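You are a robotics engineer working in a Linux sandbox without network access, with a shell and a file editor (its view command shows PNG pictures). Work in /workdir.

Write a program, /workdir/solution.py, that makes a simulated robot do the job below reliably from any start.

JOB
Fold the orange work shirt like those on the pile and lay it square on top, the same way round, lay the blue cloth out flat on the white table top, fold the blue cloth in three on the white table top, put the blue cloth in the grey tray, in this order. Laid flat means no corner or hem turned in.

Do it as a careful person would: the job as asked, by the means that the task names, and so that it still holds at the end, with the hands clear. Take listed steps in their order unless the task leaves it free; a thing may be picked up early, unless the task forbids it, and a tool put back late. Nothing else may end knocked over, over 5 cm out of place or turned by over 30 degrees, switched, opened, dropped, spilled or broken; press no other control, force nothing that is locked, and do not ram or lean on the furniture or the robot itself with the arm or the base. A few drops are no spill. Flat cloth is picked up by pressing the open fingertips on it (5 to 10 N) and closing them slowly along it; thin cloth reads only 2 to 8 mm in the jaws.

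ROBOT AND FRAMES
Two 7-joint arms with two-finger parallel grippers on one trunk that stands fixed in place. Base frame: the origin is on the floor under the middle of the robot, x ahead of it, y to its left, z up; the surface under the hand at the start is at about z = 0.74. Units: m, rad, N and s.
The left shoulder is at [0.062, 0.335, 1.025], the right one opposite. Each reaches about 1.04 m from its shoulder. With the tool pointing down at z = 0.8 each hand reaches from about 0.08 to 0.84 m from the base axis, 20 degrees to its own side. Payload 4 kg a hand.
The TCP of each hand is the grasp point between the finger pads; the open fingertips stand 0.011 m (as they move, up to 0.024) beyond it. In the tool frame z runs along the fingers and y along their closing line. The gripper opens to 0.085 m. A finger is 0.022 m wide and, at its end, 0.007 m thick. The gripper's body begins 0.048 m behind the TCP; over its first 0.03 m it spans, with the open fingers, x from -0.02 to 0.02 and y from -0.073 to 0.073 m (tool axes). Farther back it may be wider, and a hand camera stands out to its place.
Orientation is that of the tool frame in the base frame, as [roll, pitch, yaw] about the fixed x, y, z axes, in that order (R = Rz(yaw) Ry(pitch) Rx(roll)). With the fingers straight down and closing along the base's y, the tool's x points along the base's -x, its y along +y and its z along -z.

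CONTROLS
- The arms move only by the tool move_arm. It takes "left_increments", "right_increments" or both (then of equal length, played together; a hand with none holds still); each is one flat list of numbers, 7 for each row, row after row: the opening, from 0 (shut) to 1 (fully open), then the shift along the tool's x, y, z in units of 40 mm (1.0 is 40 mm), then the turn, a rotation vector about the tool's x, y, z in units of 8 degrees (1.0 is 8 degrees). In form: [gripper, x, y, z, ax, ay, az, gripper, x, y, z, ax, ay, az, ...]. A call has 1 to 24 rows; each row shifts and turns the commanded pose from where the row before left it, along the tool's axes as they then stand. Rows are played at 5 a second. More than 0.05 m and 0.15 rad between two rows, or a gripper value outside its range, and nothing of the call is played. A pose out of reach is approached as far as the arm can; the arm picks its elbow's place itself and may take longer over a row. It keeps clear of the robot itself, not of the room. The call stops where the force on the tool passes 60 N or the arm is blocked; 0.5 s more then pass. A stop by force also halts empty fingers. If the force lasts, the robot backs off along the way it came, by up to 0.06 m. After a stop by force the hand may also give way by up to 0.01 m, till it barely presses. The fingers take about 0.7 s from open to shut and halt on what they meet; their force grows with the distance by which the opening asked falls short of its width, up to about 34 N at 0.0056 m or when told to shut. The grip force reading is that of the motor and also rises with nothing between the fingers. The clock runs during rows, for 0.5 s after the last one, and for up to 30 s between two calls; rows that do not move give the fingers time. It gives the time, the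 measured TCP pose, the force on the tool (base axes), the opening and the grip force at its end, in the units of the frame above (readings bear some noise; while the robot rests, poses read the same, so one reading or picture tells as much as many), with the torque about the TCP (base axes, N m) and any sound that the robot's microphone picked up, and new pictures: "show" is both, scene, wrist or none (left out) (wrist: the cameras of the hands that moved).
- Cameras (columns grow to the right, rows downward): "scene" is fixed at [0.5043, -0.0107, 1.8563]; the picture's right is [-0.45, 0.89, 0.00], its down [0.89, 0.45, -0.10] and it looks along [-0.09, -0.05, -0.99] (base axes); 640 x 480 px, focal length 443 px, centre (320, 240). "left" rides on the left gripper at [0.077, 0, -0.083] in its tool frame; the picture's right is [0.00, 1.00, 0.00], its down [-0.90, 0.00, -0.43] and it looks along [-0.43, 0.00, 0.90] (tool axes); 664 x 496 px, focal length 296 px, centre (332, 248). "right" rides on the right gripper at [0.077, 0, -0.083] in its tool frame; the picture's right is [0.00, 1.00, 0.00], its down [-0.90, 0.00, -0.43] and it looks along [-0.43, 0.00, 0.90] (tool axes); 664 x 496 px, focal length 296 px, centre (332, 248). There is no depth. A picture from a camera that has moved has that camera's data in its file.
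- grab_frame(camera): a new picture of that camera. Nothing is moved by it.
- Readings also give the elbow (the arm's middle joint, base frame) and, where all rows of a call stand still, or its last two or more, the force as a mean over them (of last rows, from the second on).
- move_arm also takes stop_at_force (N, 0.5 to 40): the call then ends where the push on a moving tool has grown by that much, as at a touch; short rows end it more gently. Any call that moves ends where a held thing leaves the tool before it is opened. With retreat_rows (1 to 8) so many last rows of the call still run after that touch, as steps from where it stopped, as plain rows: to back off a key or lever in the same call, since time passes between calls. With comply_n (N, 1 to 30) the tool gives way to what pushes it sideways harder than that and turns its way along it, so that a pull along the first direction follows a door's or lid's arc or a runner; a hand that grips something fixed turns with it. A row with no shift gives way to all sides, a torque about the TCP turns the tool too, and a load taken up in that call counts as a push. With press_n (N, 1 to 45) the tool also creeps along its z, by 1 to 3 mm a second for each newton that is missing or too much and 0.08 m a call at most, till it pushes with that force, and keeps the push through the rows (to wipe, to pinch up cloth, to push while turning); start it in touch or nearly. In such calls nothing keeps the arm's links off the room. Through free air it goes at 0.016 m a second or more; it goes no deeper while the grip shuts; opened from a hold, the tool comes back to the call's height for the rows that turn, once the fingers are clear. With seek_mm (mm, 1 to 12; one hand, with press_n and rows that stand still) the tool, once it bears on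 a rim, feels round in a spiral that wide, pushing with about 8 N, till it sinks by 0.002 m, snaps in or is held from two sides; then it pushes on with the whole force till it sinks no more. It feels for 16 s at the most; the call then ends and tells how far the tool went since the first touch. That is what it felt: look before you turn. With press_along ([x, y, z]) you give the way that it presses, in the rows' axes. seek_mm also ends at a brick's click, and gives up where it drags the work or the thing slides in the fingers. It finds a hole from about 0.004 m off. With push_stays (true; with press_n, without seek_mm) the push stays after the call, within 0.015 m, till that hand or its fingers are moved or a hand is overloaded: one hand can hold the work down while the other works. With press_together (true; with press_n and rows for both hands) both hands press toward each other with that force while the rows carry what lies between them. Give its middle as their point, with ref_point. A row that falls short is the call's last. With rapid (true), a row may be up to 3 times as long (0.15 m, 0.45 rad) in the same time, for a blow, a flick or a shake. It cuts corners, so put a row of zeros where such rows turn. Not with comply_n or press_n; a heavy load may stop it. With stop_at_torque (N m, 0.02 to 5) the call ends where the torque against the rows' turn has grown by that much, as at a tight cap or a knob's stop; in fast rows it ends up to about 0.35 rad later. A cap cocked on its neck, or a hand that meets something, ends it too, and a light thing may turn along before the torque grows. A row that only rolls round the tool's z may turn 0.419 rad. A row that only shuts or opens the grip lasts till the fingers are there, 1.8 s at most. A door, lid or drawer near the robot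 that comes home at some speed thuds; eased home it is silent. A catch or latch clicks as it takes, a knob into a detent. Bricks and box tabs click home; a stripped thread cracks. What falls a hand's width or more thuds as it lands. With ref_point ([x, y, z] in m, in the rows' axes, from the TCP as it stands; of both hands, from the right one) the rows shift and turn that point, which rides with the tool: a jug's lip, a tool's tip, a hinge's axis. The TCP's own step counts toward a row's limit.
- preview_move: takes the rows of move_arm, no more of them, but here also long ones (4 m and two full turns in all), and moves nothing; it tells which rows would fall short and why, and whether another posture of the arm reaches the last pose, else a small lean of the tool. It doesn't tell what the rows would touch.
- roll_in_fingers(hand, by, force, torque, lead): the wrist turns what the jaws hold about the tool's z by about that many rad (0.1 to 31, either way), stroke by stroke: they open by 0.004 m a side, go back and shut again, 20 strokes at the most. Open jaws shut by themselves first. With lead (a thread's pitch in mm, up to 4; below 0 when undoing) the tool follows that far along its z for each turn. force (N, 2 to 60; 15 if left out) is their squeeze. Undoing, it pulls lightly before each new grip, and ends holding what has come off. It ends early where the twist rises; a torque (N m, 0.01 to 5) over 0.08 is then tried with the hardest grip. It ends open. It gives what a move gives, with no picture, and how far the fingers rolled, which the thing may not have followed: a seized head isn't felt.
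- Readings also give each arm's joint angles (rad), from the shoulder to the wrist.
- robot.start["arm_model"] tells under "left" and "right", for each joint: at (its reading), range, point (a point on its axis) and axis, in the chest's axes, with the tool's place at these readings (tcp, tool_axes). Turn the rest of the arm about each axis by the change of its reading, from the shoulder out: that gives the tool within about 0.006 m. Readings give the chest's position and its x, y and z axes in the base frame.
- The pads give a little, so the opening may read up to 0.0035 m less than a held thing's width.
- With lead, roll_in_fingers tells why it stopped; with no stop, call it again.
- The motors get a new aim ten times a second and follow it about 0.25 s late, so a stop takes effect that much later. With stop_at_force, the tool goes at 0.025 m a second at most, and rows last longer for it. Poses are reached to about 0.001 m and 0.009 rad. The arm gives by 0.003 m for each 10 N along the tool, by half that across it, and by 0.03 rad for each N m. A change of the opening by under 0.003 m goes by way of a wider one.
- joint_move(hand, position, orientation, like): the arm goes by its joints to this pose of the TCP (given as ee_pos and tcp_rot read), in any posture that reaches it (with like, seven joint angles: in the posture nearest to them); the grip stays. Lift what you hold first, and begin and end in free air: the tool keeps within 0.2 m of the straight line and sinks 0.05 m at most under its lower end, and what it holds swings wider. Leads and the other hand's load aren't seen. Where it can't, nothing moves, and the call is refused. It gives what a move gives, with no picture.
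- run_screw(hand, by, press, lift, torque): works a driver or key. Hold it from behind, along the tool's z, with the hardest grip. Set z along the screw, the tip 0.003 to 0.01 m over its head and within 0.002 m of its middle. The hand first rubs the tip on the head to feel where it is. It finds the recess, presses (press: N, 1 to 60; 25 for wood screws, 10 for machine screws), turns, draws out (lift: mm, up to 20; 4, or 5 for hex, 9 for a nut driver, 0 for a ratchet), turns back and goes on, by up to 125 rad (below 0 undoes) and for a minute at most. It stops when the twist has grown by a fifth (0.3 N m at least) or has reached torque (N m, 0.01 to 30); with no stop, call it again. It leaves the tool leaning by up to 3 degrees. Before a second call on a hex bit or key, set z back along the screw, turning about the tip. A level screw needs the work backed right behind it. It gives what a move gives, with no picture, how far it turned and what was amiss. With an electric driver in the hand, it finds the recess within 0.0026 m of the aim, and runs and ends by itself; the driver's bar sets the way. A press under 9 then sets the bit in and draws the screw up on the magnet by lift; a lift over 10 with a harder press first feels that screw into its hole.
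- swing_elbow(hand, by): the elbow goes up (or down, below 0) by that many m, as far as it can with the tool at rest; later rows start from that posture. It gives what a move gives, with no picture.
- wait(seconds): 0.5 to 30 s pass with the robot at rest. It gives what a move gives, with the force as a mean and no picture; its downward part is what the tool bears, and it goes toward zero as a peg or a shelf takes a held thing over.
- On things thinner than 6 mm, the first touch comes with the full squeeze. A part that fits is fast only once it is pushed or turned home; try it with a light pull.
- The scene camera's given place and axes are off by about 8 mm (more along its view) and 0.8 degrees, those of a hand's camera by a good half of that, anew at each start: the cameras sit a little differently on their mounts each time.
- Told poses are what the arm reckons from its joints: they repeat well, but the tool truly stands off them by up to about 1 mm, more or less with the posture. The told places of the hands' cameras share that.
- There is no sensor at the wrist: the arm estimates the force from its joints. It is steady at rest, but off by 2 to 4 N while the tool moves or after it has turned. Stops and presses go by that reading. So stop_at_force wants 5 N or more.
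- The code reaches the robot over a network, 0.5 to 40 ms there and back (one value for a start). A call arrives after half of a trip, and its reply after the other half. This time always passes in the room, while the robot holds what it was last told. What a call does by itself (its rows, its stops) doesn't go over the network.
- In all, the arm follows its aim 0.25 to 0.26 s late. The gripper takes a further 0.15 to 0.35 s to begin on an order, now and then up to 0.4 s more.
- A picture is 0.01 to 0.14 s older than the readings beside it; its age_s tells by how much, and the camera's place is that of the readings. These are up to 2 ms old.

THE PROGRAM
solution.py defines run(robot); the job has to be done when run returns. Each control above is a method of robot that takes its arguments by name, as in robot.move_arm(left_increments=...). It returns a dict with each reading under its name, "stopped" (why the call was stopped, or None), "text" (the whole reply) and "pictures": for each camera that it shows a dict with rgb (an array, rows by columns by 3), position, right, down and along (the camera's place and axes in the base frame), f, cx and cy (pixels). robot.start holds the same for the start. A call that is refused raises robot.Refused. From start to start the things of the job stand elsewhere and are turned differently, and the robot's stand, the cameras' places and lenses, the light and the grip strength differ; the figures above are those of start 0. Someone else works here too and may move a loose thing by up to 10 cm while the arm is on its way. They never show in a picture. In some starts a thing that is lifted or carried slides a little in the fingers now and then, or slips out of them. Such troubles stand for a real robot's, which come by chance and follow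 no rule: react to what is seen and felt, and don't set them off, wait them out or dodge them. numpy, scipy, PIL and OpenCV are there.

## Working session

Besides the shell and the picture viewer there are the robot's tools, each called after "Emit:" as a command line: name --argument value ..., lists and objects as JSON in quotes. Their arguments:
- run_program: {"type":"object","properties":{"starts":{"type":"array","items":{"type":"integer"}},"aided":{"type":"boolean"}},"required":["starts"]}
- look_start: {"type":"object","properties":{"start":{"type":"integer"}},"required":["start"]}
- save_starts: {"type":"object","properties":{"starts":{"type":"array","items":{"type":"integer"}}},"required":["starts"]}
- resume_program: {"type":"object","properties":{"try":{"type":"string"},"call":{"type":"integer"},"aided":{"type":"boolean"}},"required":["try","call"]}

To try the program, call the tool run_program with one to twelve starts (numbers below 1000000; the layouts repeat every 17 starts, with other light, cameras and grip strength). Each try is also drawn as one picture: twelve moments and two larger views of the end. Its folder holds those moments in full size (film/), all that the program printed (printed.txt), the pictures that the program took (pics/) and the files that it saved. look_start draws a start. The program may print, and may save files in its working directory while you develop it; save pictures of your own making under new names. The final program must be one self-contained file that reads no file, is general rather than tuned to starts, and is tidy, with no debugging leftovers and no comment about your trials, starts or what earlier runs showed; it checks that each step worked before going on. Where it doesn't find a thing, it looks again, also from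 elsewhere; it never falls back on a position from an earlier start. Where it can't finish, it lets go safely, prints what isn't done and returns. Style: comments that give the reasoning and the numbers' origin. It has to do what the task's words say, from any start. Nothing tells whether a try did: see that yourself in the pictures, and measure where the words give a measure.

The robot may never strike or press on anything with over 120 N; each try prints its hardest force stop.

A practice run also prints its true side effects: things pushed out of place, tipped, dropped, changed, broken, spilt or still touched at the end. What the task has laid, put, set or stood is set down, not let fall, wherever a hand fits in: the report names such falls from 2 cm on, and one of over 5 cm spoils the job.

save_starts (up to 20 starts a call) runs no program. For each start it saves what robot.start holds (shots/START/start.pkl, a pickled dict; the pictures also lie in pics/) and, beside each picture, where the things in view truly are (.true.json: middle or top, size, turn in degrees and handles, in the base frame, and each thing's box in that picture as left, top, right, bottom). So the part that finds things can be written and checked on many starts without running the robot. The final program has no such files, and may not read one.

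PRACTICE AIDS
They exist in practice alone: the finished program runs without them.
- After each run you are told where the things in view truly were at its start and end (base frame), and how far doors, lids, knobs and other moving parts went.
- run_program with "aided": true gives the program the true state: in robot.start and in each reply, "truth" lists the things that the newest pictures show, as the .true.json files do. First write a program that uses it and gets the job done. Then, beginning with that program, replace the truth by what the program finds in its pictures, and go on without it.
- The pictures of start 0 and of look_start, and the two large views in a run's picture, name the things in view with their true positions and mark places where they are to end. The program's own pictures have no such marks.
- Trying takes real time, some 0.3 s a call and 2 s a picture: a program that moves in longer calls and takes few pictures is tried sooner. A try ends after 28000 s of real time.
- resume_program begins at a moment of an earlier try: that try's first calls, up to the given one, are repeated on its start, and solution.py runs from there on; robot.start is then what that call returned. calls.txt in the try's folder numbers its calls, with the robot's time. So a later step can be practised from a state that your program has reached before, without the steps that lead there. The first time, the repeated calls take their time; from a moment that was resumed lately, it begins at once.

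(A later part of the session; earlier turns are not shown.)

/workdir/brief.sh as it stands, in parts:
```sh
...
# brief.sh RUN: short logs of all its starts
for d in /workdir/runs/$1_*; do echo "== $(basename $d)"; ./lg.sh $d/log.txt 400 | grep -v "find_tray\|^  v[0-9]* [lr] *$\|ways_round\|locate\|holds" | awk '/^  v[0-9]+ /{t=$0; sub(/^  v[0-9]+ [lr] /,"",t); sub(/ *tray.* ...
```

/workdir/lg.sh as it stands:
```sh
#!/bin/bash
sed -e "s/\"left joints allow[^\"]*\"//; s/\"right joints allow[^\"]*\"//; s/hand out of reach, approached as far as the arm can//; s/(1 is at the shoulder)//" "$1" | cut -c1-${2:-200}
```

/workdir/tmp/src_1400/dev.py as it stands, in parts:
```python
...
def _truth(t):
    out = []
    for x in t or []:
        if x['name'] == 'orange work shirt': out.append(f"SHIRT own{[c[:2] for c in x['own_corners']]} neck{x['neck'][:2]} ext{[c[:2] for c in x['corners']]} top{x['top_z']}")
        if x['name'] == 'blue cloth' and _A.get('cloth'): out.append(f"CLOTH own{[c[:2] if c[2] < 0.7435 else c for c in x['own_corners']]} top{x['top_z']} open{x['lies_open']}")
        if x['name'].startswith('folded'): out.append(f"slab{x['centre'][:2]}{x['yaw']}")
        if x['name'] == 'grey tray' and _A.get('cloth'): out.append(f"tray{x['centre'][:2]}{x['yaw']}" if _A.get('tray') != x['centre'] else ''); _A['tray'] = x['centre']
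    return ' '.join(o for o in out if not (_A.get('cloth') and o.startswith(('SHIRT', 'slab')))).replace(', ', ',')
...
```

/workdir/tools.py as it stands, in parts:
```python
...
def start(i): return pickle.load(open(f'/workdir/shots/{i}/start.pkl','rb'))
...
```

```bash
cd /workdir; echo 104; sed -n '55,76p' runs/077_start104/joints.txt | cut -c1-150; grep '!c69\|!c73' runs/077_start104/log.txt; echo 116; sed -n '27,45p' runs/077_start116/joints.txt | cut -c1-150;  grep '!c42' runs/077_start116/log.txt; echo 122; grep -n "ways_round" runs/077_start122/log.txt;  grep 'c9[2-9] ' runs/077_start122/joints.txt | cut -c1-150; grep '!c98' runs/077_start122/log.txt
```

```text
104
c66 move_arm 218 L[-1.2, 0.3, -2.4, 2.1, -2.5, -1.1, 1.7] R[-1.2, 0.2, -0.0, 1.6, -0.4, 1.3, 1.3] [0.31, 0.16, 1.05] [0.34, -0.68, 1.11]
c68 move_arm 221 L[-1.2, 0.3, -2.4, 2.1, -2.5, -1.1, 1.7] R[-0.5, 0.3, -0.3, 1.7, 0.1, 1.1, 0.1] [0.31, 0.16, 1.05] [0.45, -0.42, 0.98]
c69 move_arm 224 L[-2.6, -0.5, -3.1, 1.9, -3.1, -0.7, 2.3] R[-0.5, 0.3, -0.3, 1.7, 0.1, 1.1, 0.1] [0.45, 0.15, 0.87] [0.45, -0.42, 0.98]
c70 move_arm 229 L[-2.6, -0.7, -3.0, 2.0, -3.1, -0.4, 2.2] R[-0.5, 0.3, -0.3, 1.7, 0.1, 1.1, 0.1] [0.45, 0.15, 0.78] [0.45, -0.42, 0.98]
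c71 move_arm 230 L[-2.6, -0.7, -3.0, 2.0, -3.1, -0.4, 2.2] R[-0.5, 0.3, -0.3, 1.7, 0.1, 1.1, 0.1] [0.45, 0.15, 0.78] [0.45, -0.42, 0.98]
c72 move_arm 232 L[-2.6, -0.4, -3.1, 1.9, -3.1, -0.8, 2.3] R[-0.5, 0.3, -0.3, 1.7, 0.1, 1.1, 0.1] [0.45, 0.15, 0.9] [0.45, -0.42, 0.98]
c73 move_arm 233 L[-2.8, -0.3, -3.0, 1.9, -3.1, -0.9, 2.6] R[-0.1, 0.1, -0.4, 1.9, 0.1, 1.0, -0.3] [0.45, 0.24, 0.93] [0.44, -0.25, 1.01]
c74 joint_move 237 L[-2.8, -0.3, -3.0, 1.9, -3.1, -0.9, 2.6] R[0.9, 0.2, 0.1, 1.8, 0.4, 1.0, -1.0] [0.45, 0.24, 0.93] [0.43, -0.05, 1.05]
c76 move_arm 240 L[-1.8, 0.2, -2.9, 2.1, -2.6, -1.1, 1.9] R[0.1, 0.3, 0.5, 1.8, -0.2, 1.1, 0.4] [0.29, 0.15, 1.05] [0.45, -0.42, 0.98]
c78 move_arm 243 L[-2.6, -0.5, -3.1, 1.9, -3.1, -0.7, 2.2] R[0.1, 0.3, 0.5, 1.8, -0.2, 1.1, 0.4] [0.45, 0.15, 0.87] [0.45, -0.42, 0.98]
c79 move_arm 248 L[-2.6, -0.6, -3.0, 2.0, -3.1, -0.4, 2.2] R[0.1, 0.3, 0.5, 1.8, -0.2, 1.1, 0.4] [0.44, 0.15, 0.78] [0.45, -0.42, 0.98]
c80 move_arm 249 L[-2.6, -0.6, -3.0, 2.0, -3.1, -0.4, 2.2] R[0.1, 0.3, 0.5, 1.8, -0.2, 1.1, 0.4] [0.44, 0.15, 0.78] [0.45, -0.42, 0.98]
c81 move_arm 250 L[-2.6, -0.4, -3.1, 1.9, -3.1, -0.8, 2.3] R[0.1, 0.3, 0.5, 1.8, -0.2, 1.1, 0.4] [0.44, 0.15, 0.9] [0.45, -0.42, 0.98]
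c82 move_arm 252 L[-2.8, -0.3, -3.0, 1.9, -3.1, -0.9, 2.6] R[0.5, 0.1, 0.3, 1.9, 0.0, 1.0, -0.2] [0.45, 0.24, 0.93] [0.44, -0.26, 1.01]
c83 joint_move 256 L[-2.8, -0.3, -3.0, 1.9, -3.1, -0.9, 2.6] R[1.0, 0.2, 0.1, 1.8, 0.4, 1.0, -1.1] [0.45, 0.24, 0.93] [0.42, -0.05, 1.05]
c85 move_arm 259 L[-1.8, 0.2, -2.9, 2.1, -2.6, -1.1, 1.9] R[0.1, 0.3, 0.5, 1.7, -0.1, 1.1, 0.4] [0.29, 0.15, 1.05] [0.45, -0.42, 0.98]
c87 move_arm 264 L[-2.6, -0.2, -3.0, 2.3, -3.1, -0.6, 2.4] R[1.0, 0.6, 0.2, 1.7, -0.1, 0.8, -0.5] [0.3, 0.21, 0.87] [0.35, 0.03, 0.86]
c88 move_arm 265 L[-2.6, -0.2, -3.0, 2.3, -3.1, -0.6, 2.4] R[1.0, 0.6, 0.2, 1.7, -0.1, 0.8, -0.5] [0.3, 0.21, 0.87] [0.35, 0.03, 0.86]
c89 move_arm 266 L[-2.6, -0.1, -3.0, 2.3, -3.1, -0.7, 2.4] R[1.0, 0.5, 0.2, 1.7, -0.1, 1.0, -0.5] [0.3, 0.21, 0.9] [0.35, 0.03, 0.9]
c90 move_arm 267 L[-2.8, -0.1, -3.0, 2.3, -3.1, -0.7, 2.6] R[1.0, 0.5, 0.2, 1.7, -0.1, 1.0, -0.5] [0.3, 0.27, 0.9] [0.35, 0.03, 0.9]
c91 joint_move 270 L[-2.8, -0.1, -3.0, 2.3, -3.1, -0.7, 2.6] R[1.1, 0.1, 0.2, 1.8, 0.4, 1.0, -1.1] [0.3, 0.27, 0.9] [0.4, -0.06, 1.05]
c93 move_arm 273 L[-2.0, 0.2, -3.0, 2.1, -2.7, -1.0, 1.9] R[0.2, 0.3, 0.6, 1.8, -0.2, 1.1, 0.4] [0.29, 0.15, 1.05] [0.45, -0.42, 0.98]
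  !c69 ['left hand out of reach, approached as far as the arm can: row 7 (row 7: joint 3, 5 at its end (1 is at the sho'] [0.45  0.148 0.872] [ 0.451 -0.42   0.983]
  !c73 ['left hand out of reach, approached as far as the arm can: row 5 (row 5: joint 3, 5 at its end (1 is at the sho'] [0.449 0.238 0.93 ] [ 0.438 -0.254  1.014]
116
c33 move_arm 128 L[1.1, 0.8, 0.2, 1.6, -0.4, 1.0, -0.7] R[0.0, 1.0, -0.9, 1.4, 0.6, 1.3, -0.9] [0.24, -0.11, 0.81] [0.46, -0.08, 0.81]
c34 move_arm 130 L[1.1, 0.7, 0.2, 1.6, -0.4, 1.1, -0.8] R[0.0, 0.9, -0.9, 1.4, 0.5, 1.4, -0.9] [0.24, -0.1, 0.87] [0.46, -0.08, 0.87]
c35 move_arm 133 L[1.1, 0.8, 0.0, 1.1, -0.7, 1.0, -0.7] R[-0.8, 0.8, -1.2, 1.3, 0.4, 1.7, -0.2] [0.26, -0.36, 0.99] [0.48, -0.37, 1.0]
c36 move_arm 136 L[0.9, 0.6, 0.0, 1.9, -0.6, 0.7, -0.4] R[0.0, 1.0, -0.9, 1.4, 0.5, 1.2, -0.9] [0.24, -0.06, 0.82] [0.46, -0.06, 0.82]
c37 move_arm 138 L[0.9, 0.6, 0.0, 1.9, -0.6, 0.7, -0.4] R[0.0, 1.0, -0.9, 1.4, 0.5, 1.2, -0.9] [0.24, -0.06, 0.82] [0.46, -0.06, 0.82]
c38 move_arm 143 L[0.2, 0.3, 0.5, 1.7, -0.1, 1.1, 0.4] R[-0.6, -0.5, -0.7, 2.0, -0.3, 1.1, -0.1] [0.45, 0.42, 0.99] [0.34, -0.2, 1.11]
c40 move_arm 144 L[0.2, 0.3, 0.5, 1.7, -0.1, 1.1, 0.4] R[-0.7, -0.5, -0.9, 1.9, -0.3, 1.1, -0.2] [0.45, 0.42, 0.99] [0.34, -0.14, 1.11]
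c42 move_arm 149 L[1.1, 0.6, 0.1, 1.5, -0.4, 1.2, -0.9] R[-2.5, -0.8, -2.2, 1.6, -0.6, 1.4, 0.5] [0.24, -0.11, 0.9] [0.46, -0.29, 0.88]
c43 move_arm 150 L[1.1, 0.6, 0.1, 1.5, -0.4, 1.2, -0.9] R[-2.5, -0.8, -2.2, 1.6, -0.6, 1.4, 0.5] [0.24, -0.11, 0.9] [0.46, -0.29, 0.88]
c44 move_arm 151 L[1.1, 0.6, 0.1, 1.5, -0.4, 1.2, -0.9] R[-2.5, -0.8, -2.2, 1.6, -0.5, 1.4, 0.5] [0.24, -0.11, 0.9] [0.46, -0.29, 0.9]
c45 move_arm 155 L[0.1, 0.3, 0.5, 1.7, -0.1, 1.1, 0.4] R[-2.5, -0.8, -2.2, 1.6, -0.5, 1.4, 0.5] [0.45, 0.42, 0.98] [0.46, -0.29, 0.9]
c46 move_arm 158 L[0.1, 0.3, 0.5, 1.7, -0.1, 1.1, 0.4] R[-1.6, -1.1, -1.7, 1.7, -1.0, 1.4, -1.4] [0.45, 0.42, 0.98] [0.38, -0.03, 0.85]
c47 move_arm 160 L[0.1, 0.3, 0.5, 1.7, -0.1, 1.1, 0.4] R[-1.6, -0.9, -1.6, 1.5, -0.8, 1.6, -1.5] [0.45, 0.42, 0.98] [0.38, -0.03, 0.96]
c48 joint_move 169 L[0.1, 0.3, 0.5, 1.7, -0.1, 1.1, 0.4] R[1.6, 0.8, 1.4, 1.6, -0.7, 1.4, -1.6] [0.45, 0.42, 0.98] [0.38, -0.03, 0.96]
c49 move_arm 170 L[0.1, 0.3, 0.5, 1.7, -0.1, 1.1, 0.4] R[1.5, 0.9, 1.2, 1.8, -0.8, 1.2, -1.5] [0.45, 0.42, 0.98] [0.38, -0.03, 0.85]
c50 move_arm 173 L[0.1, 0.3, 0.5, 1.7, -0.1, 1.1, 0.4] R[1.5, 1.0, 1.1, 1.8, -0.9, 1.1, -1.5] [0.45, 0.42, 0.98] [0.38, -0.02, 0.78]
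c51 move_arm 176 L[0.1, 0.3, 0.5, 1.7, -0.1, 1.1, 0.4] R[1.4, 1.0, 1.1, 1.9, -1.0, 1.0, -1.3] [0.45, 0.42, 0.98] [0.39, -0.07, 0.76]
c52 move_arm 179 L[0.1, 0.3, 0.5, 1.7, -0.1, 1.1, 0.4] R[0.5, 0.9, 1.0, 2.2, -1.2, 0.7, -0.2] [0.45, 0.42, 0.98] [0.4, -0.41, 0.75]
c53 move_arm 180 L[0.1, 0.3, 0.5, 1.7, -0.1, 1.1, 0.4] R[0.5, 0.9, 1.0, 2.2, -1.2, 0.7, -0.2] [0.45, 0.42, 0.98] [0.4, -0.41, 0.75]
  !c42 ['left hand out of reach, approached as far as the arm can: row 15 (row 15: the arm would meet the other arm; sh'] [ 0.238 -0.112  0.9  ] [ 0.46  -0.288  0.881]
122
63:[276s c92] ways_round (P(0.437,-0.121,103.4),P(0.556,0.169,138.0),{le:0.095,ri:-0.095}) -> {le:3.142,ri:3.142}
168:[797s c265] ways_round (P(0.360,-0.031,92.1),P(0.650,-0.015,69.0),{le:0.095,ri:-0.095}) -> {le:3.142,ri:3.142}
c93 move_arm 281 L[0.5, 0.9, -0.5, 1.6, 0.5, 0.8, 0.1] R[-2.3, -0.9, -2.1, 1.9, -1.0, 0.9, -0.6] [0.42, -0.03, 0.77] [0.46, -0.21, 0.77]
c94 move_arm 282 L[0.5, 0.9, -0.5, 1.6, 0.5, 0.8, 0.1] R[-2.1, -0.6, -1.8, 1.7, -0.7, 1.3, -0.9] [0.42, -0.03, 0.77] [0.46, -0.21, 0.96]
c95 joint_move 291 L[0.5, 0.9, -0.5, 1.6, 0.5, 0.8, 0.1] R[1.0, 0.5, 1.0, 1.8, -0.4, 1.2, -1.2] [0.42, -0.03, 0.77] [0.46, -0.21, 0.96]
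c96 move_arm 293 L[0.5, 0.9, -0.5, 1.6, 0.5, 0.8, 0.1] R[0.8, 0.8, 0.7, 2.0, -0.8, 0.7, -0.9] [0.42, -0.03, 0.77] [0.46, -0.22, 0.77]
c97 move_arm 302 L[0.5, 0.9, -0.5, 1.6, 0.5, 0.8, 0.1] R[0.8, 0.8, 0.7, 2.0, -0.8, 0.7, -0.9] [0.42, -0.03, 0.77] [0.46, -0.22, 0.77]
c98 move_arm 307 L[-0.1, 0.6, -0.5, 1.8, 0.3, 0.9, 0.2] R[1.0, 1.1, 0.8, 0.8, -0.4, 1.4, -1.3] [0.48, 0.22, 0.88] [0.6, 0.07, 0.88]
c99 move_arm 311 L[0.0, 0.7, -0.4, 1.9, 0.4, 0.6, 0.1] R[1.0, 1.2, 0.8, 0.9, -0.5, 1.2, -1.3] [0.48, 0.22, 0.78] [0.6, 0.07, 0.78]
  !c98 ['right hand out of reach, approached as far as the arm can: row 15 (row 15: the arm would meet the other arm; s'] [0.479 0.219 0.878] [0.603 0.073 0.879]
```

```bash
cd /workdir; ./lg.sh runs/077_start113/log.txt 400 | sed -n '/332s c108/,/1578s/p' | grep -v "find_tray\|holds\|stroke 0.00" | sed -e 's/look_at_cloth ([^)]*) -> //; s/CLOTH own//; s/ -> None//; s/Cloth(P([^)]*) //' | awk '/^  v[0-9]+ /{sub(/.*\]\] /,""); printf "%s | ", $0; next} /wipe/{printf "wipe %s ", $4; next} {print}' | cut -c1-135 | head -150
```

```text
[332s c108] sh 0.457 size 0.349 0.130 dent 0.016 miss 0.038 [1.3] False)
wipe l top0.775 open0.51  | [346s c114] sh 0.505 size 0.353 0.135 dent 0.011 miss 0.042 [1.3] False)
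  stroke 0.42>0.00 r[0.446, -0.154, 0.743] gap 7.6 8.3s
[370s c119] hang_by_point ()
top0.789 open0.32  | [374s c121] sh 0.304 size 0.260 0.114 dent 0.037 miss 0.035 [2.7, 2.9] False)
wipe r top0.779 open0.39  | [386s c126] sh 0.384 size 0.129 0.301 dent 0.029 miss 0.035 [1.8, 1.6] False)
wipe r top0.762 open0.76  | [404s c132] sh 0.791 size 0.246 0.266 dent 0.022 miss 0.067 [3.0, 1.0, 1.0] False)
wipe r top0.763 open0.74  | top0.763 open0.74  | [414s c139] sh 0.758 size 0.239 0.262 dent 0.021 miss 0.075 [1.1, 1.1] False)
wipe r top0.766 open0.78  | [424s c144] sh 0.802 size 0.246 0.266 dent 0.018 miss 0.065 [0.7, 2.0] False)
wipe r top0.764 open0.78  | [434s c149] sh 0.808 size 0.248 0.266 dent 0.017 miss 0.064 [2.9, 1.0, 1.4] False)
  stroke 0.42>0.00 l[0.387, 0.058, 0.743] gap 1.4 r[0.53, -0.042, 0.743] gap 2.5 3.8s
[454s c154] hang_by_hem ((C(0.572,-0.062,2.9),C(0.355,0.095,1.0)))
top0.763 open0.87  | [458s c156] sh 0.895 size 0.258 0.263 dent 0.014 miss 0.037 [0.9, 2.2, 1.1] False)
wipe r top0.759 open0.9  | top0.759 open0.9  | [468s c163] sh 0.945 size 0.266 0.262 dent 0.005 miss 0.037 [1.8, 1.9, 0.7] False)
wipe l top0.757 open0.97  | [483s c169] sh 1.016 size 0.268 0.267 dent 0.009 miss 0.029 [2.6, 1.9, 1.1] False)
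wipe l top0.758 open0.99  | [498s c175] sh 1.038 size 0.267 0.268 dent 0.005 miss 0.009 [1.5, 2.6, 1.8, 1.1] True)
  stroke 0.42>0.00 l[0.562, 0.119, 0.743] gap 6.8 r[0.569, -0.118, 0.743] gap 6.8 3.3s
  stroke 0.38>0.00 l[0.563, 0.122, 0.743] gap 5.0 r[0.573, -0.121, 0.742] gap 1.4 3.2s
  stroke 0.48>0.00 l[0.56, 0.122, 0.743] gap 7.2 3.5s
  stroke 0.54>0.00 l[0.558, 0.121, 0.743] gap 6.5 3.7s
  stroke 0.36>0.00 l[0.565, 0.122, 0.743] gap 2.5 3.1s
[547s c191] fold_in_three ()
top0.759 open0.34  | [551s c193] sh 0.346 size 0.093 0.272 dent 0.005 miss 0.005 [1.3, 1.9, 1.1, 1.7] False)
top0.759 open0.34  | [555s c195] loading_spot (P(0.758,0.323,60.0)) -> [0.708, 0.272, 0.74]
top0.759 open0.34 tray[0.708,0.273]60.0 | [568s c202] slide_tray (P(0.758,0.323,60.0),[0.708, 0.272, 0.74]) -> P(0.709,0.269,59.0)
top0.759 open0.34  | [572s c204] sh 0.340 size 0.090 0.271 dent 0.006 miss 0.006 [2.0, 1.8, 1.3, 1.6] False)
[572s c204] ways_round (P(0.455,-0.006,92.7),P(0.709,0.269,59.0),{le:0.095,ri:-0.095}) -> {le:0,ri:0}
  stroke 0.90>0.00 l[0.45, 0.088, 0.744] gap 7.9 r[0.464, -0.099, 0.744] gap 7.9 12.7s
top0.891 open0.14  | top0.891 open0.14  |   !c215 ['left : row 12 (row 12: joint 7 at its end (1 is at the shou'] [0.753 0.343 0.841] [
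  !c217 ['left : row 1 (row 1: joint 7 at its end (1 is at the should'] [0.752 0.345 0.854] [ 0.451 -0.421  0.982]
  !c218 ['left : row 1 (row 1: joint 7 at its end (1 is at the should'] [0.752 0.345 0.865] [ 0.451 -0.421  0.982]
top0.77 open0.35  | top0.77 open0.35 tray[0.758,0.322]59.0 | [646s c227] slide_tray (P(0.714,0.269,59.0),[0.758, 0.322, 0.74]) -> P(0.7
top0.77 open0.35  | top0.77 open0.35  | [655s c233] sh 0.357 size 0.273 0.101 dent 0.012 miss 0.009 [1.4, 0.9] False)
  stroke 0.42>0.00 l[0.719, 0.219, 0.749] gap 2.5 5.2s
[677s c238] hang_by_point ()
top0.776 open0.31 tray[0.759,0.322]59.0 | [682s c240] sh 0.303 size 0.263 0.111 dent 0.042 miss 0.035 [2.1, 2.7] False)
wipe r top0.772 open0.41  | [700s c246] sh 0.414 size 0.312 0.156 dent 0.038 miss 0.059 [1.9, 2.1] False)
wipe r top0.766 open0.51  | top0.766 open0.51  | [711s c253] sh 0.510 size 0.336 0.144 dent 0.016 miss 0.049 [1.6, 1.9] False)
wipe l top0.77 open0.55 | [726s c259] sh 0.559 size 0.350 0.150 dent 0.019 miss 0.052 [1.7] False)
wipe r top0.769 open0.56  | [738s c265] sh 0.568 size 0.356 0.151 dent 0.018 miss 0.051 [1.6] False)
  stroke 0.42>0.00 r[0.283, -0.096, 0.742] gap 2.9 5.0s
[759s c270] hang_by_point ()
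top0.781 open0.32  | [761s c272] sh 0.310 size 0.259 0.141 dent 0.022 miss 0.065 [2.0] False)
wipe r top0.773 open0.41  | [780s c278] sh 0.416 size 0.246 0.182 dent 0.008 miss 0.101 [2.8, 1.5] False)
wipe r top0.773 open0.42  | [809s c287] sh 0.426 size 0.241 0.188 dent 0.007 miss 0.108 [1.6, 2.3] False)
wipe r top0.772 open0.42  | [826s c293] sh 0.417 size 0.254 0.185 dent 0.020 miss 0.103 [2.2, 1.4] False)
wipe r top0.771 open0.42  | [844s c299] sh 0.437 size 0.241 0.188 dent 0.005 miss 0.103 [1.6, 1.9] False)
wipe r top0.772 open0.42  | [862s c305] sh 0.423 size 0.254 0.186 dent 0.018 miss 0.104 [2.6, 0.8] False)
  stroke 0.42>0.00 l[0.485, -0.028, 0.744] gap 1.4 9.0s
[891s c311] hang_by_point ()
top0.782 open0.27  | [894s c313] sh 0.268 size 0.218 0.143 dent 0.040 miss 0.067 [2.3, 2.5] False)
wipe r top0.773 open0.4 | top0.773 open0.4 | [914s c321] sh 0.397 size 0.253 0.167 dent 0.016 miss 0.061 [1.6, 1.2, 1.9] False)
wipe r top0.774 open0.42  | [935s c328] sh 0.418 size 0.240 0.186 dent 0.033 miss 0.094 [2.2, 1.9, 1.3] False)
wipe r top0.773 open0.44  | [946s c333] sh 0.447 size 0.163 0.321 dent 0.020 miss 0.065 [2.5, 2.7, 2.5, 1.3] False)
wipe r top0.779 open0.44  | [961s c338] sh 0.438 size 0.221 0.237 dent 0.045 miss 0.105 [2.0, 0.8] False)
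wipe r top0.776 open0.45  | top0.776 open0.45  | [978s c346] sh 0.449 size 0.217 0.238 dent 0.043 miss 0.102 [1.3, 2.5, 2.6] False)
  stroke 0.42>0.00 l[0.458, 0.064, 0.743] gap 2.5 r[0.472, -0.074, 0.745] gap 3.2 3.3s
[996s c351] hang_by_hem ((C(0.444,0.111,2.6),C(0.463,-0.120,1.3)))
top0.773 open0.71  | [1000s c353] sh 0.739 size 0.255 0.231 dent 0.024 miss 0.022 [0.9] False)
wipe l top0.757 open0.98  | [1014s c359] sh 1.019 size 0.268 0.265 dent 0.007 miss 0.019 [1.2, 1.4, 1.1, 1.2] False)
wipe r top0.752 open1.0  | top0.752 open1.0  | [1025s c366] sh 1.043 size 0.269 0.267 dent 0.007 miss 0.008 [1.5, 1.4, 0.9, 0.7] False)
  stroke 0.42>0.00 l[0.474, 0.041, 0.743] gap 2.5 r[0.516, -0.198, 0.743] gap 2.2 3.3s
[1039s c370] fold_in_three ()
top0.759 open0.36  | [1043s c372] sh 0.351 size 0.094 0.280 dent 0.006 miss 0.007 [1.8, 1.5, 1.8] False)
top0.759 open0.36  | [1046s c374] loading_spot (P(0.763,0.318,59.0)) -> [0.713, 0.268, 0.74]
top0.759 open0.36 tray[0.714,0.268]59.0 | [1058s c381] slide_tray (P(0.763,0.318,59.0),[0.713, 0.268, 0.74]) -> P(0.718,0.264,59.0)
top0.759 open0.36  | [1061s c383] sh 0.351 size 0.093 0.281 dent 0.005 miss 0.008 [1.8, 1.5, 1.1] False)
[1061s c383] ways_round (P(0.388,-0.094,102.0),P(0.718,0.264,59.0),{le:0.095,ri:-0.095}) -> {le:0,ri:0}
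  stroke 0.90>0.00 l[0.366, -0.003, 0.744] gap 12.2 r[0.41, -0.186, 0.744] gap 7.6 10.5s
top0.896 open0.2  | top0.896 open0.2  | [1116s c397] put_in_tray (P(0.388,-0.094,102.0),P(0.718,0.264,59.0))
top0.782 open0.34  | [1118s c399] sh 0.359 size 0.266 0.126 dent 0.029 miss 0.030 [2.3, 1.4, 2.7] False)
top0.782 open0.34  | top0.782 open0.34  | top0.782 open0.34 tray[0.766,0.322]59.0 | [1136s c412] slide_tray (P(0.718,0.260,59.0),[0.763
top0.782 open0.34  | top0.782 open0.34  | [1144s c418] sh 0.361 size 0.268 0.127 dent 0.028 miss 0.030 [1.9, 1.7] False)
  stroke 0.42>0.00 l[0.831, 0.378, 0.75] gap 3.6 5.1s
[1169s c424] hang_by_point ()
top0.794 open0.32  | [1173s c426] sh 0.330 size 0.264 0.131 dent 0.010 miss 0.054 [] False)
  stroke 0.42>0.00 l[0.558, 0.039, 0.744] gap 3.2 4.6s
[1196s c432] hang_by_point ()
top0.787 open0.39  | [1200s c434] sh 0.404 size 0.283 0.148 dent 0.017 miss 0.061 [2.4, 2.6, 1.5] False)
wipe r top0.782 open0.53  | [1214s c439] sh 0.538 size 0.243 0.211 dent 0.007 miss 0.095 [2.3] False)
wipe r top0.771 open0.58  | [1232s c445] sh 0.601 size 0.218 0.264 dent 0.006 miss 0.115 [2.7, 2.0] False)
wipe r top0.767 open0.58  | top0.767 open0.58  | [1244s c452] sh 0.597 size 0.215 0.261 dent 0.010 miss 0.111 [2.4, 2.2] False)
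wipe r top0.768 open0.61  | [1263s c458] sh 0.632 size 0.231 0.260 dent 0.006 miss 0.120 [1.3, 1.7] False)
wipe r top0.767 open0.61  | [1272s c463] sh 0.628 size 0.229 0.263 dent 0.003 miss 0.124 [1.9, 2.4, 2.8] False)
  stroke 0.42>0.00 l[0.417, -0.199, 0.744] gap 6.8 r[0.556, -0.282, 0.744] gap 2.5 3.4s
  stroke 0.38>0.00 l[0.414, -0.196, 0.743] gap 4.0 3.7s
  stroke 0.48>0.00 l[0.416, -0.198, 0.743] gap 5.8 3.6s
  stroke 0.54>0.00 l[0.419, -0.2, 0.743] gap 2.5 4.3s
[1319s c477] hang_by_hem ((C(0.371,-0.181,2.8),C(0.589,-0.315,1.9)))
top0.779 open0.66  | [1323s c479] sh 0.683 size 0.227 0.252 dent 0.027 miss 0.057 [1.8, 2.8, 1.3] False)
wipe r top0.763 open0.73  | [1333s c484] sh 0.758 size 0.240 0.256 dent 0.016 miss 0.034 [1.4, 2.9, 1.2] False)
wipe r top0.763 open0.87  | [1343s c489] sh 0.910 size 0.267 0.253 dent 0.019 miss 0.016 [1.7, 0.8, 1.3] False)
wipe r top0.755 open0.87  | [1353s c494] sh 0.912 size 0.270 0.233 dent 0.003 miss 0.009 [2.0, 1.0, 1.3, 1.3] False)
wipe r top0.755 open0.87  | [1362s c499] sh 0.906 size 0.270 0.235 dent 0.003 miss 0.008 [1.3, 1.1, 1.4, 1.5] False)
  stroke 0.42>0.00 l[0.385, 0.004, 0.743] gap 2.2 r[0.366, -0.173, 0.744] gap 2.5 3.4s
[1380s c504] hang_by_hem ((C(0.379,0.052,1.5),C(0.350,-0.217,1.3)))
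top0.775 open0.68  | [1384s c506] sh 0.693 size 0.268 0.201 dent 0.035 miss 0.036 [1.2, 1.3] False)
wipe r top0.756 open0.84  | [1393s c511] sh 0.877 size 0.265 0.237 dent 0.006 miss 0.009 [0.8, 1.2, 1.1] False)
wipe r top0.757 open0.85  | top0.757 open0.85  | [1404s c518] sh 0.892 size 0.268 0.233 dent 0.005 miss 0.006 [0.6, 0.7, 1.4, 1.4] Fals
wipe r top0.758 open0.87  | top0.758 open0.87  | [1414s c525] sh 0.906 size 0.270 0.233 dent 0.005 miss 0.007 [0.9, 0.7, 1.3, 0.9] Fals
  stroke 0.42>0.00 l[0.468, -0.259, 0.743] gap 2.5 r[0.333, -0.242, 0.744] gap 6.8 3.3s
  stroke 0.38>0.00 r[0.331, -0.242, 0.744] gap 2.5 3.1s
[1445s c533] hang_by_hem ((C(0.286,-0.247,0.9),C(0.513,-0.274,0.7)))
top0.761 open0.83  | [1449s c535] sh 0.889 size 0.269 0.231 dent 0.004 miss 0.023 [1.2, 1.1, 1.2] False)
wipe l top0.755 open0.88  | [1462s c541] sh 0.920 size 0.234 0.270 dent 0.003 miss 0.008 [0.9, 1.7, 1.0, 1.2] False)
wipe r top0.755 open0.88  | [1472s c546] sh 0.917 size 0.236 0.268 dent 0.004 miss 0.006 [1.0, 1.7, 0.8, 1.2] False)
  stroke 0.42>0.00 l[0.558, -0.201, 0.745] gap 2.9 r[0.387, -0.178, 0.744] gap 3.2 3.9s
[1495s c551] hang_by_hem ((C(0.339,-0.182,1.0),C(0.601,-0.217,1.7)))
top0.772 open0.72  | [1499s c553] sh 0.756 size 0.228 0.255 dent 0.037 miss 0.034 [1.1, 1.8, 1.4, 1.7] False)
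wipe r top0.759 open0.85  | top0.759 open0.85  | [1510s c560] sh 0.893 size 0.237 0.266 dent 0.004 miss 0.020 [1.3, 1.5, 0.9] False)
wipe l top0.758 open0.86  | [1522s c566] sh 0.906 size 0.236 0.267 dent 0.004 miss 0.019 [1.1, 1.3, 0.8] False)
wipe r top0.762 open0.86  | top0.762 open0.86  | [1532s c573] sh 0.904 size 0.236 0.268 dent 0.005 miss 0.015 [1.6, 1.3, 1.1] False)
  stroke 0.42>0.00 l[0.306, -0.088, 0.743] gap 2.9 r[0.339, -0.252, 0.743] gap 2.5 3.4s
[1553s c578] hang_by_hem ((C(0.283,-0.043,1.1),C(0.339,-0.301,1.6)))
top0.767 open0.93  | [1557s c580] sh 0.962 size 0.266 0.262 dent 0.006 miss 0.026 [1.2, 2.0, 2.5, 1.3] False)
wipe r top0.76 open0.96  | top0.76 open0.96  | [1568s c587] sh 1.005 size 0.268 0.265 dent 0.004 miss 0.023 [1.2, 0.7, 1.6, 0.9] False)
wipe r top0.755 open0.97  | top0.755 open0.97  | [1578s c594] sh 1.022 size 0.270 0.268 dent 0.004 miss 0.031 [0.9, 0.6, 2.8, 1.2] Fals
```

```bash
cd /workdir; sed -n '49,55p' runs/077_start104/joints.txt | cut -c1-150; echo 113; grep 'c20[5-9] \|c21[0-9] ' runs/077_start113/joints.txt | cut -c1-150; grep -n "holds" runs/077_start113/log.txt | tail -12; grep -n "holds" runs/077_start122/log.txt | tail; grep -l preview src/*.py; grep -h -A6 "preview" src/e[1-7]*.py src/base.py | head -40; head -c 1800 runs/008_start13/printed.txt; python - <<'EOF'
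import pickle,numpy as np
s=pickle.load(open('shots/0/start.pkl','rb'))
for h in ('left','right'):
    m=s['arm_model'][h]; print(h, m if not isinstance(m,dict) else {k:(v if k!='joints' else '') for k,v in m.items()})
    for j in (m['joints'] if isinstance(m,dict) and 'joints' in m else []): print(j)
EOF
```

```text
c57 move_arm 198 L[-1.1, 0.9, -1.6, 1.7, -2.3, -1.5, 2.5] R[0.7, 0.7, -0.0, 1.9, 0.1, 0.6, -2.4] [0.45, 0.42, 0.98] [0.39, -0.07, 0.76]
c58 move_arm 202 L[-1.1, 0.9, -1.6, 1.7, -2.3, -1.5, 2.5] R[-0.5, 0.7, -0.1, 2.1, 0.4, 0.4, -1.5] [0.45, 0.42, 0.98] [0.4, -0.51, 0.76]
c59 move_arm 206 L[-1.1, 0.9, -1.6, 1.7, -2.3, -1.5, 2.5] R[-2.0, 0.3, -1.1, 1.5, -0.1, 1.2, 1.0] [0.45, 0.42, 0.98] [0.34, -0.68, 1.11]
c60 joint_move 210 L[-1.1, 0.9, -1.6, 1.7, -2.3, -1.5, 2.5] R[-1.2, 0.2, -0.0, 1.6, -0.4, 1.3, 1.3] [0.45, 0.42, 0.98] [0.34, -0.68, 1.11]
c62 move_arm 212 L[-1.2, 0.5, -2.1, 1.8, -2.4, -1.4, 2.1] R[-1.2, 0.2, -0.0, 1.6, -0.4, 1.3, 1.3] [0.42, 0.24, 1.15] [0.34, -0.68, 1.11]
c64 move_arm 215 L[-1.3, 0.8, -1.9, 1.7, -2.1, -1.4, 2.5] R[-1.2, 0.2, -0.0, 1.6, -0.4, 1.3, 1.3] [0.51, 0.45, 1.08] [0.34, -0.68, 1.11]
c66 move_arm 218 L[-1.2, 0.3, -2.4, 2.1, -2.5, -1.1, 1.7] R[-1.2, 0.2, -0.0, 1.6, -0.4, 1.3, 1.3] [0.31, 0.16, 1.05] [0.34, -0.68, 1.11]
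113
c205 move_arm 576 L[0.0, 1.0, -0.9, 1.8, -2.2, -0.9, 0.2] R[0.0, 0.9, -0.8, 1.8, 0.9, 0.8, 0.4] [0.45, 0.09, 0.77] [0.46, -0.1, 0.77]
c206 move_arm 589 L[0.0, 1.0, -0.9, 1.8, -2.2, -0.9, 0.2] R[0.0, 0.9, -0.8, 1.8, 0.9, 0.8, 0.4] [0.45, 0.09, 0.77] [0.46, -0.1, 0.77]
c207 move_arm 593 L[-0.2, 1.3, -1.0, 0.5, -2.2, -1.6, 1.9] R[0.5, 1.2, -0.7, 0.5, 0.6, 1.2, 0.2] [0.76, 0.35, 0.88] [0.66, 0.18, 0.87]
c210 move_arm 596 L[-0.2, 1.4, -1.0, 0.6, -2.1, -1.5, 1.8] R[0.5, 1.4, -0.7, 0.5, 0.6, 1.2, 0.2] [0.76, 0.35, 0.78] [0.66, 0.18, 0.78]
c211 move_arm 601 L[-0.2, 1.4, -1.0, 0.6, -2.1, -1.4, 1.8] R[0.5, 1.4, -0.7, 0.5, 0.6, 1.2, 0.2] [0.76, 0.35, 0.76] [0.66, 0.18, 0.78]
c212 move_arm 606 L[-0.2, 1.4, -1.0, 0.6, -2.1, -1.4, 1.8] R[0.5, 1.4, -0.7, 0.5, 0.6, 1.1, 0.2] [0.76, 0.35, 0.76] [0.66, 0.18, 0.76]
c213 move_arm 608 L[-0.2, 1.2, -1.1, 0.5, -2.2, -1.6, 1.9] R[0.5, 1.2, -0.7, 0.5, 0.6, 1.3, 0.2] [0.76, 0.35, 0.9] [0.66, 0.18, 0.9]
c214 move_arm 613 L[-0.2, 1.2, -1.1, 0.5, -2.2, -1.6, 1.9] R[-0.7, 0.4, -0.6, 1.7, 0.2, 1.1, 0.0] [0.76, 0.35, 0.9] [0.45, -0.42, 0.98]
c215 move_arm 617 L[-0.3, 1.4, -1.7, 0.6, -1.5, -1.8, 3.1] R[-0.7, 0.4, -0.6, 1.7, 0.2, 1.1, 0.0] [0.75, 0.34, 0.84] [0.45, -0.42, 0.98]
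c216 move_arm 619 L[-0.3, 1.4, -1.7, 0.6, -1.5, -1.8, 3.1] R[-0.7, 0.3, -0.6, 1.7, 0.2, 1.1, 0.0] [0.75, 0.34, 0.84] [0.45, -0.42, 0.98]
c217 move_arm 620 L[-0.2, 1.4, -1.8, 0.6, -1.4, -1.8, 3.1] R[-0.7, 0.3, -0.6, 1.7, 0.2, 1.1, 0.0] [0.75, 0.34, 0.85] [0.45, -0.42, 0.98]
c218 move_arm 621 L[-0.2, 1.4, -1.8, 0.6, -1.4, -1.8, 3.1] R[-0.7, 0.3, -0.6, 1.7, 0.2, 1.1, 0.0] [0.75, 0.35, 0.86] [0.45, -0.42, 0.98]
c219 joint_move 634 L[-0.0, 0.3, -0.2, 1.5, 0.2, 0.9, -0.2] R[-0.7, 0.3, -0.6, 1.7, 0.2, 1.1, 0.0] [0.63, 0.27, 1.08] [0.45, -0.42, 0.98]
7:  holds [3.6, 4.0]
18:  holds [4.0, 5.8]
23:  holds [6.5, 6.5]
29:  holds [6.8, 7.6]
45:  holds [12.2]
51:  holds [12.2]
57:  holds [12.2]
63:  holds [11.5]
135:  holds [6.8, 6.8]
240:  holds [11.9, 6.5]
390:  holds [7.6, 4.3]
7:  holds [2.7, 3.2]
18:  holds [3.2, 4.8]
23:  holds [5.6, 6.8]
29:  holds [6.8, 7.7]
66:  holds [9.2]
67:  holds [5.3]
170:  holds [6.8, 6.0]
src/e6p.py
        r = self.robot.preview_move(**args)
        return len(paths[L]), r['text'][:230].replace('\n', ' ')
def run(robot):
    b = Pv(robot); b.dry = False
    t0 = time.time()
    home(b)
    yc = -0.2
left {'at': [0.40579, 0.63443, -0.27855, 0.89361, 0.16406, 1.63101, 2.51938], 'range': [[-3.05433, 3.05433], [-2.19911, 2.19911], [-3.05433, 3.05433], [0.03491, 2.53073], [-3.05433, 3.05433], [-2.04204, 2.04204], [-3.05433, 3.05433]], 'point': [[0.06, 0.33, -0.1284], [0.0621, 0.3349, 0.0], [0.1792, 0.2916, 0.1694], [0.2901, 0.2373, 0.3399], [0.4554, 0.1109, 0.3536], [0.5412, 0.0492, 0.36], [0.5412, 0.049, 0.1925]], 'axis': [[0.0, 0.0, -1.0], [0.3948, 0.9188, 0.0], [0.5446, -0.234, 0.8054], [0.583, 0.7959, -0.163], [0.8111, -0.5817, 0.0606], [0.5828, 0.8126, 0.0], [0.0003, -0.0002, -1.0]], 'slides': [False, False, False, False, False, False, False], 'tcp':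 [0.5412, 0.049, 0.0505], 'tool_axes': [[-1.0, -0.0001, -0.0003], [-0.0001, 1.0, -0.0002], [0.0003, -0.0002, -1.0]]}
right {'at': [0.67719, 0.57823, 1.44025, 1.58074, -0.57526, 1.48999, -2.35166], 'range': [[-3.05433, 3.05433], [-2.19911, 2.19911], [-3.05433, 3.05433], [0.03491, 2.53073], [-3.05433, 3.05433], [-2.04204, 2.04204], [-3.05433, 3.05433]], 'point': [[0.06, -0.33, -0.1284], [0.0634, -0.3342, 0.0], [0.157, -0.2671, 0.1762], [0.2502, -0.1911, 0.3489], [0.4001, -0.3347, 0.3289], [0.4746, -0.4095, 0.3204], [0.4749, -0.4095, 0.153]], 'axis': [[0.0, 0.0, 1.0], [-0.6266, 0.7794, 0.0], [-0.426, -0.3425, -0.8374], [0.5655, 0.6217, -0.5419], [-0.7019, 0.7078, 0.0795], [0.7101, 0.7041, 0.0005], [-0.0012, 0.0004, 1.0]], 'slides': [False, False, False, False, False, False, False], 'tcp': [0.4751, -0.4095, 0.0109], 'tool_axes': [[-1.0, -0.0003, -0.0012], [-0.0003, 1.0, -0.0004], [0.0012, -0.0004, -1.0]]}
```

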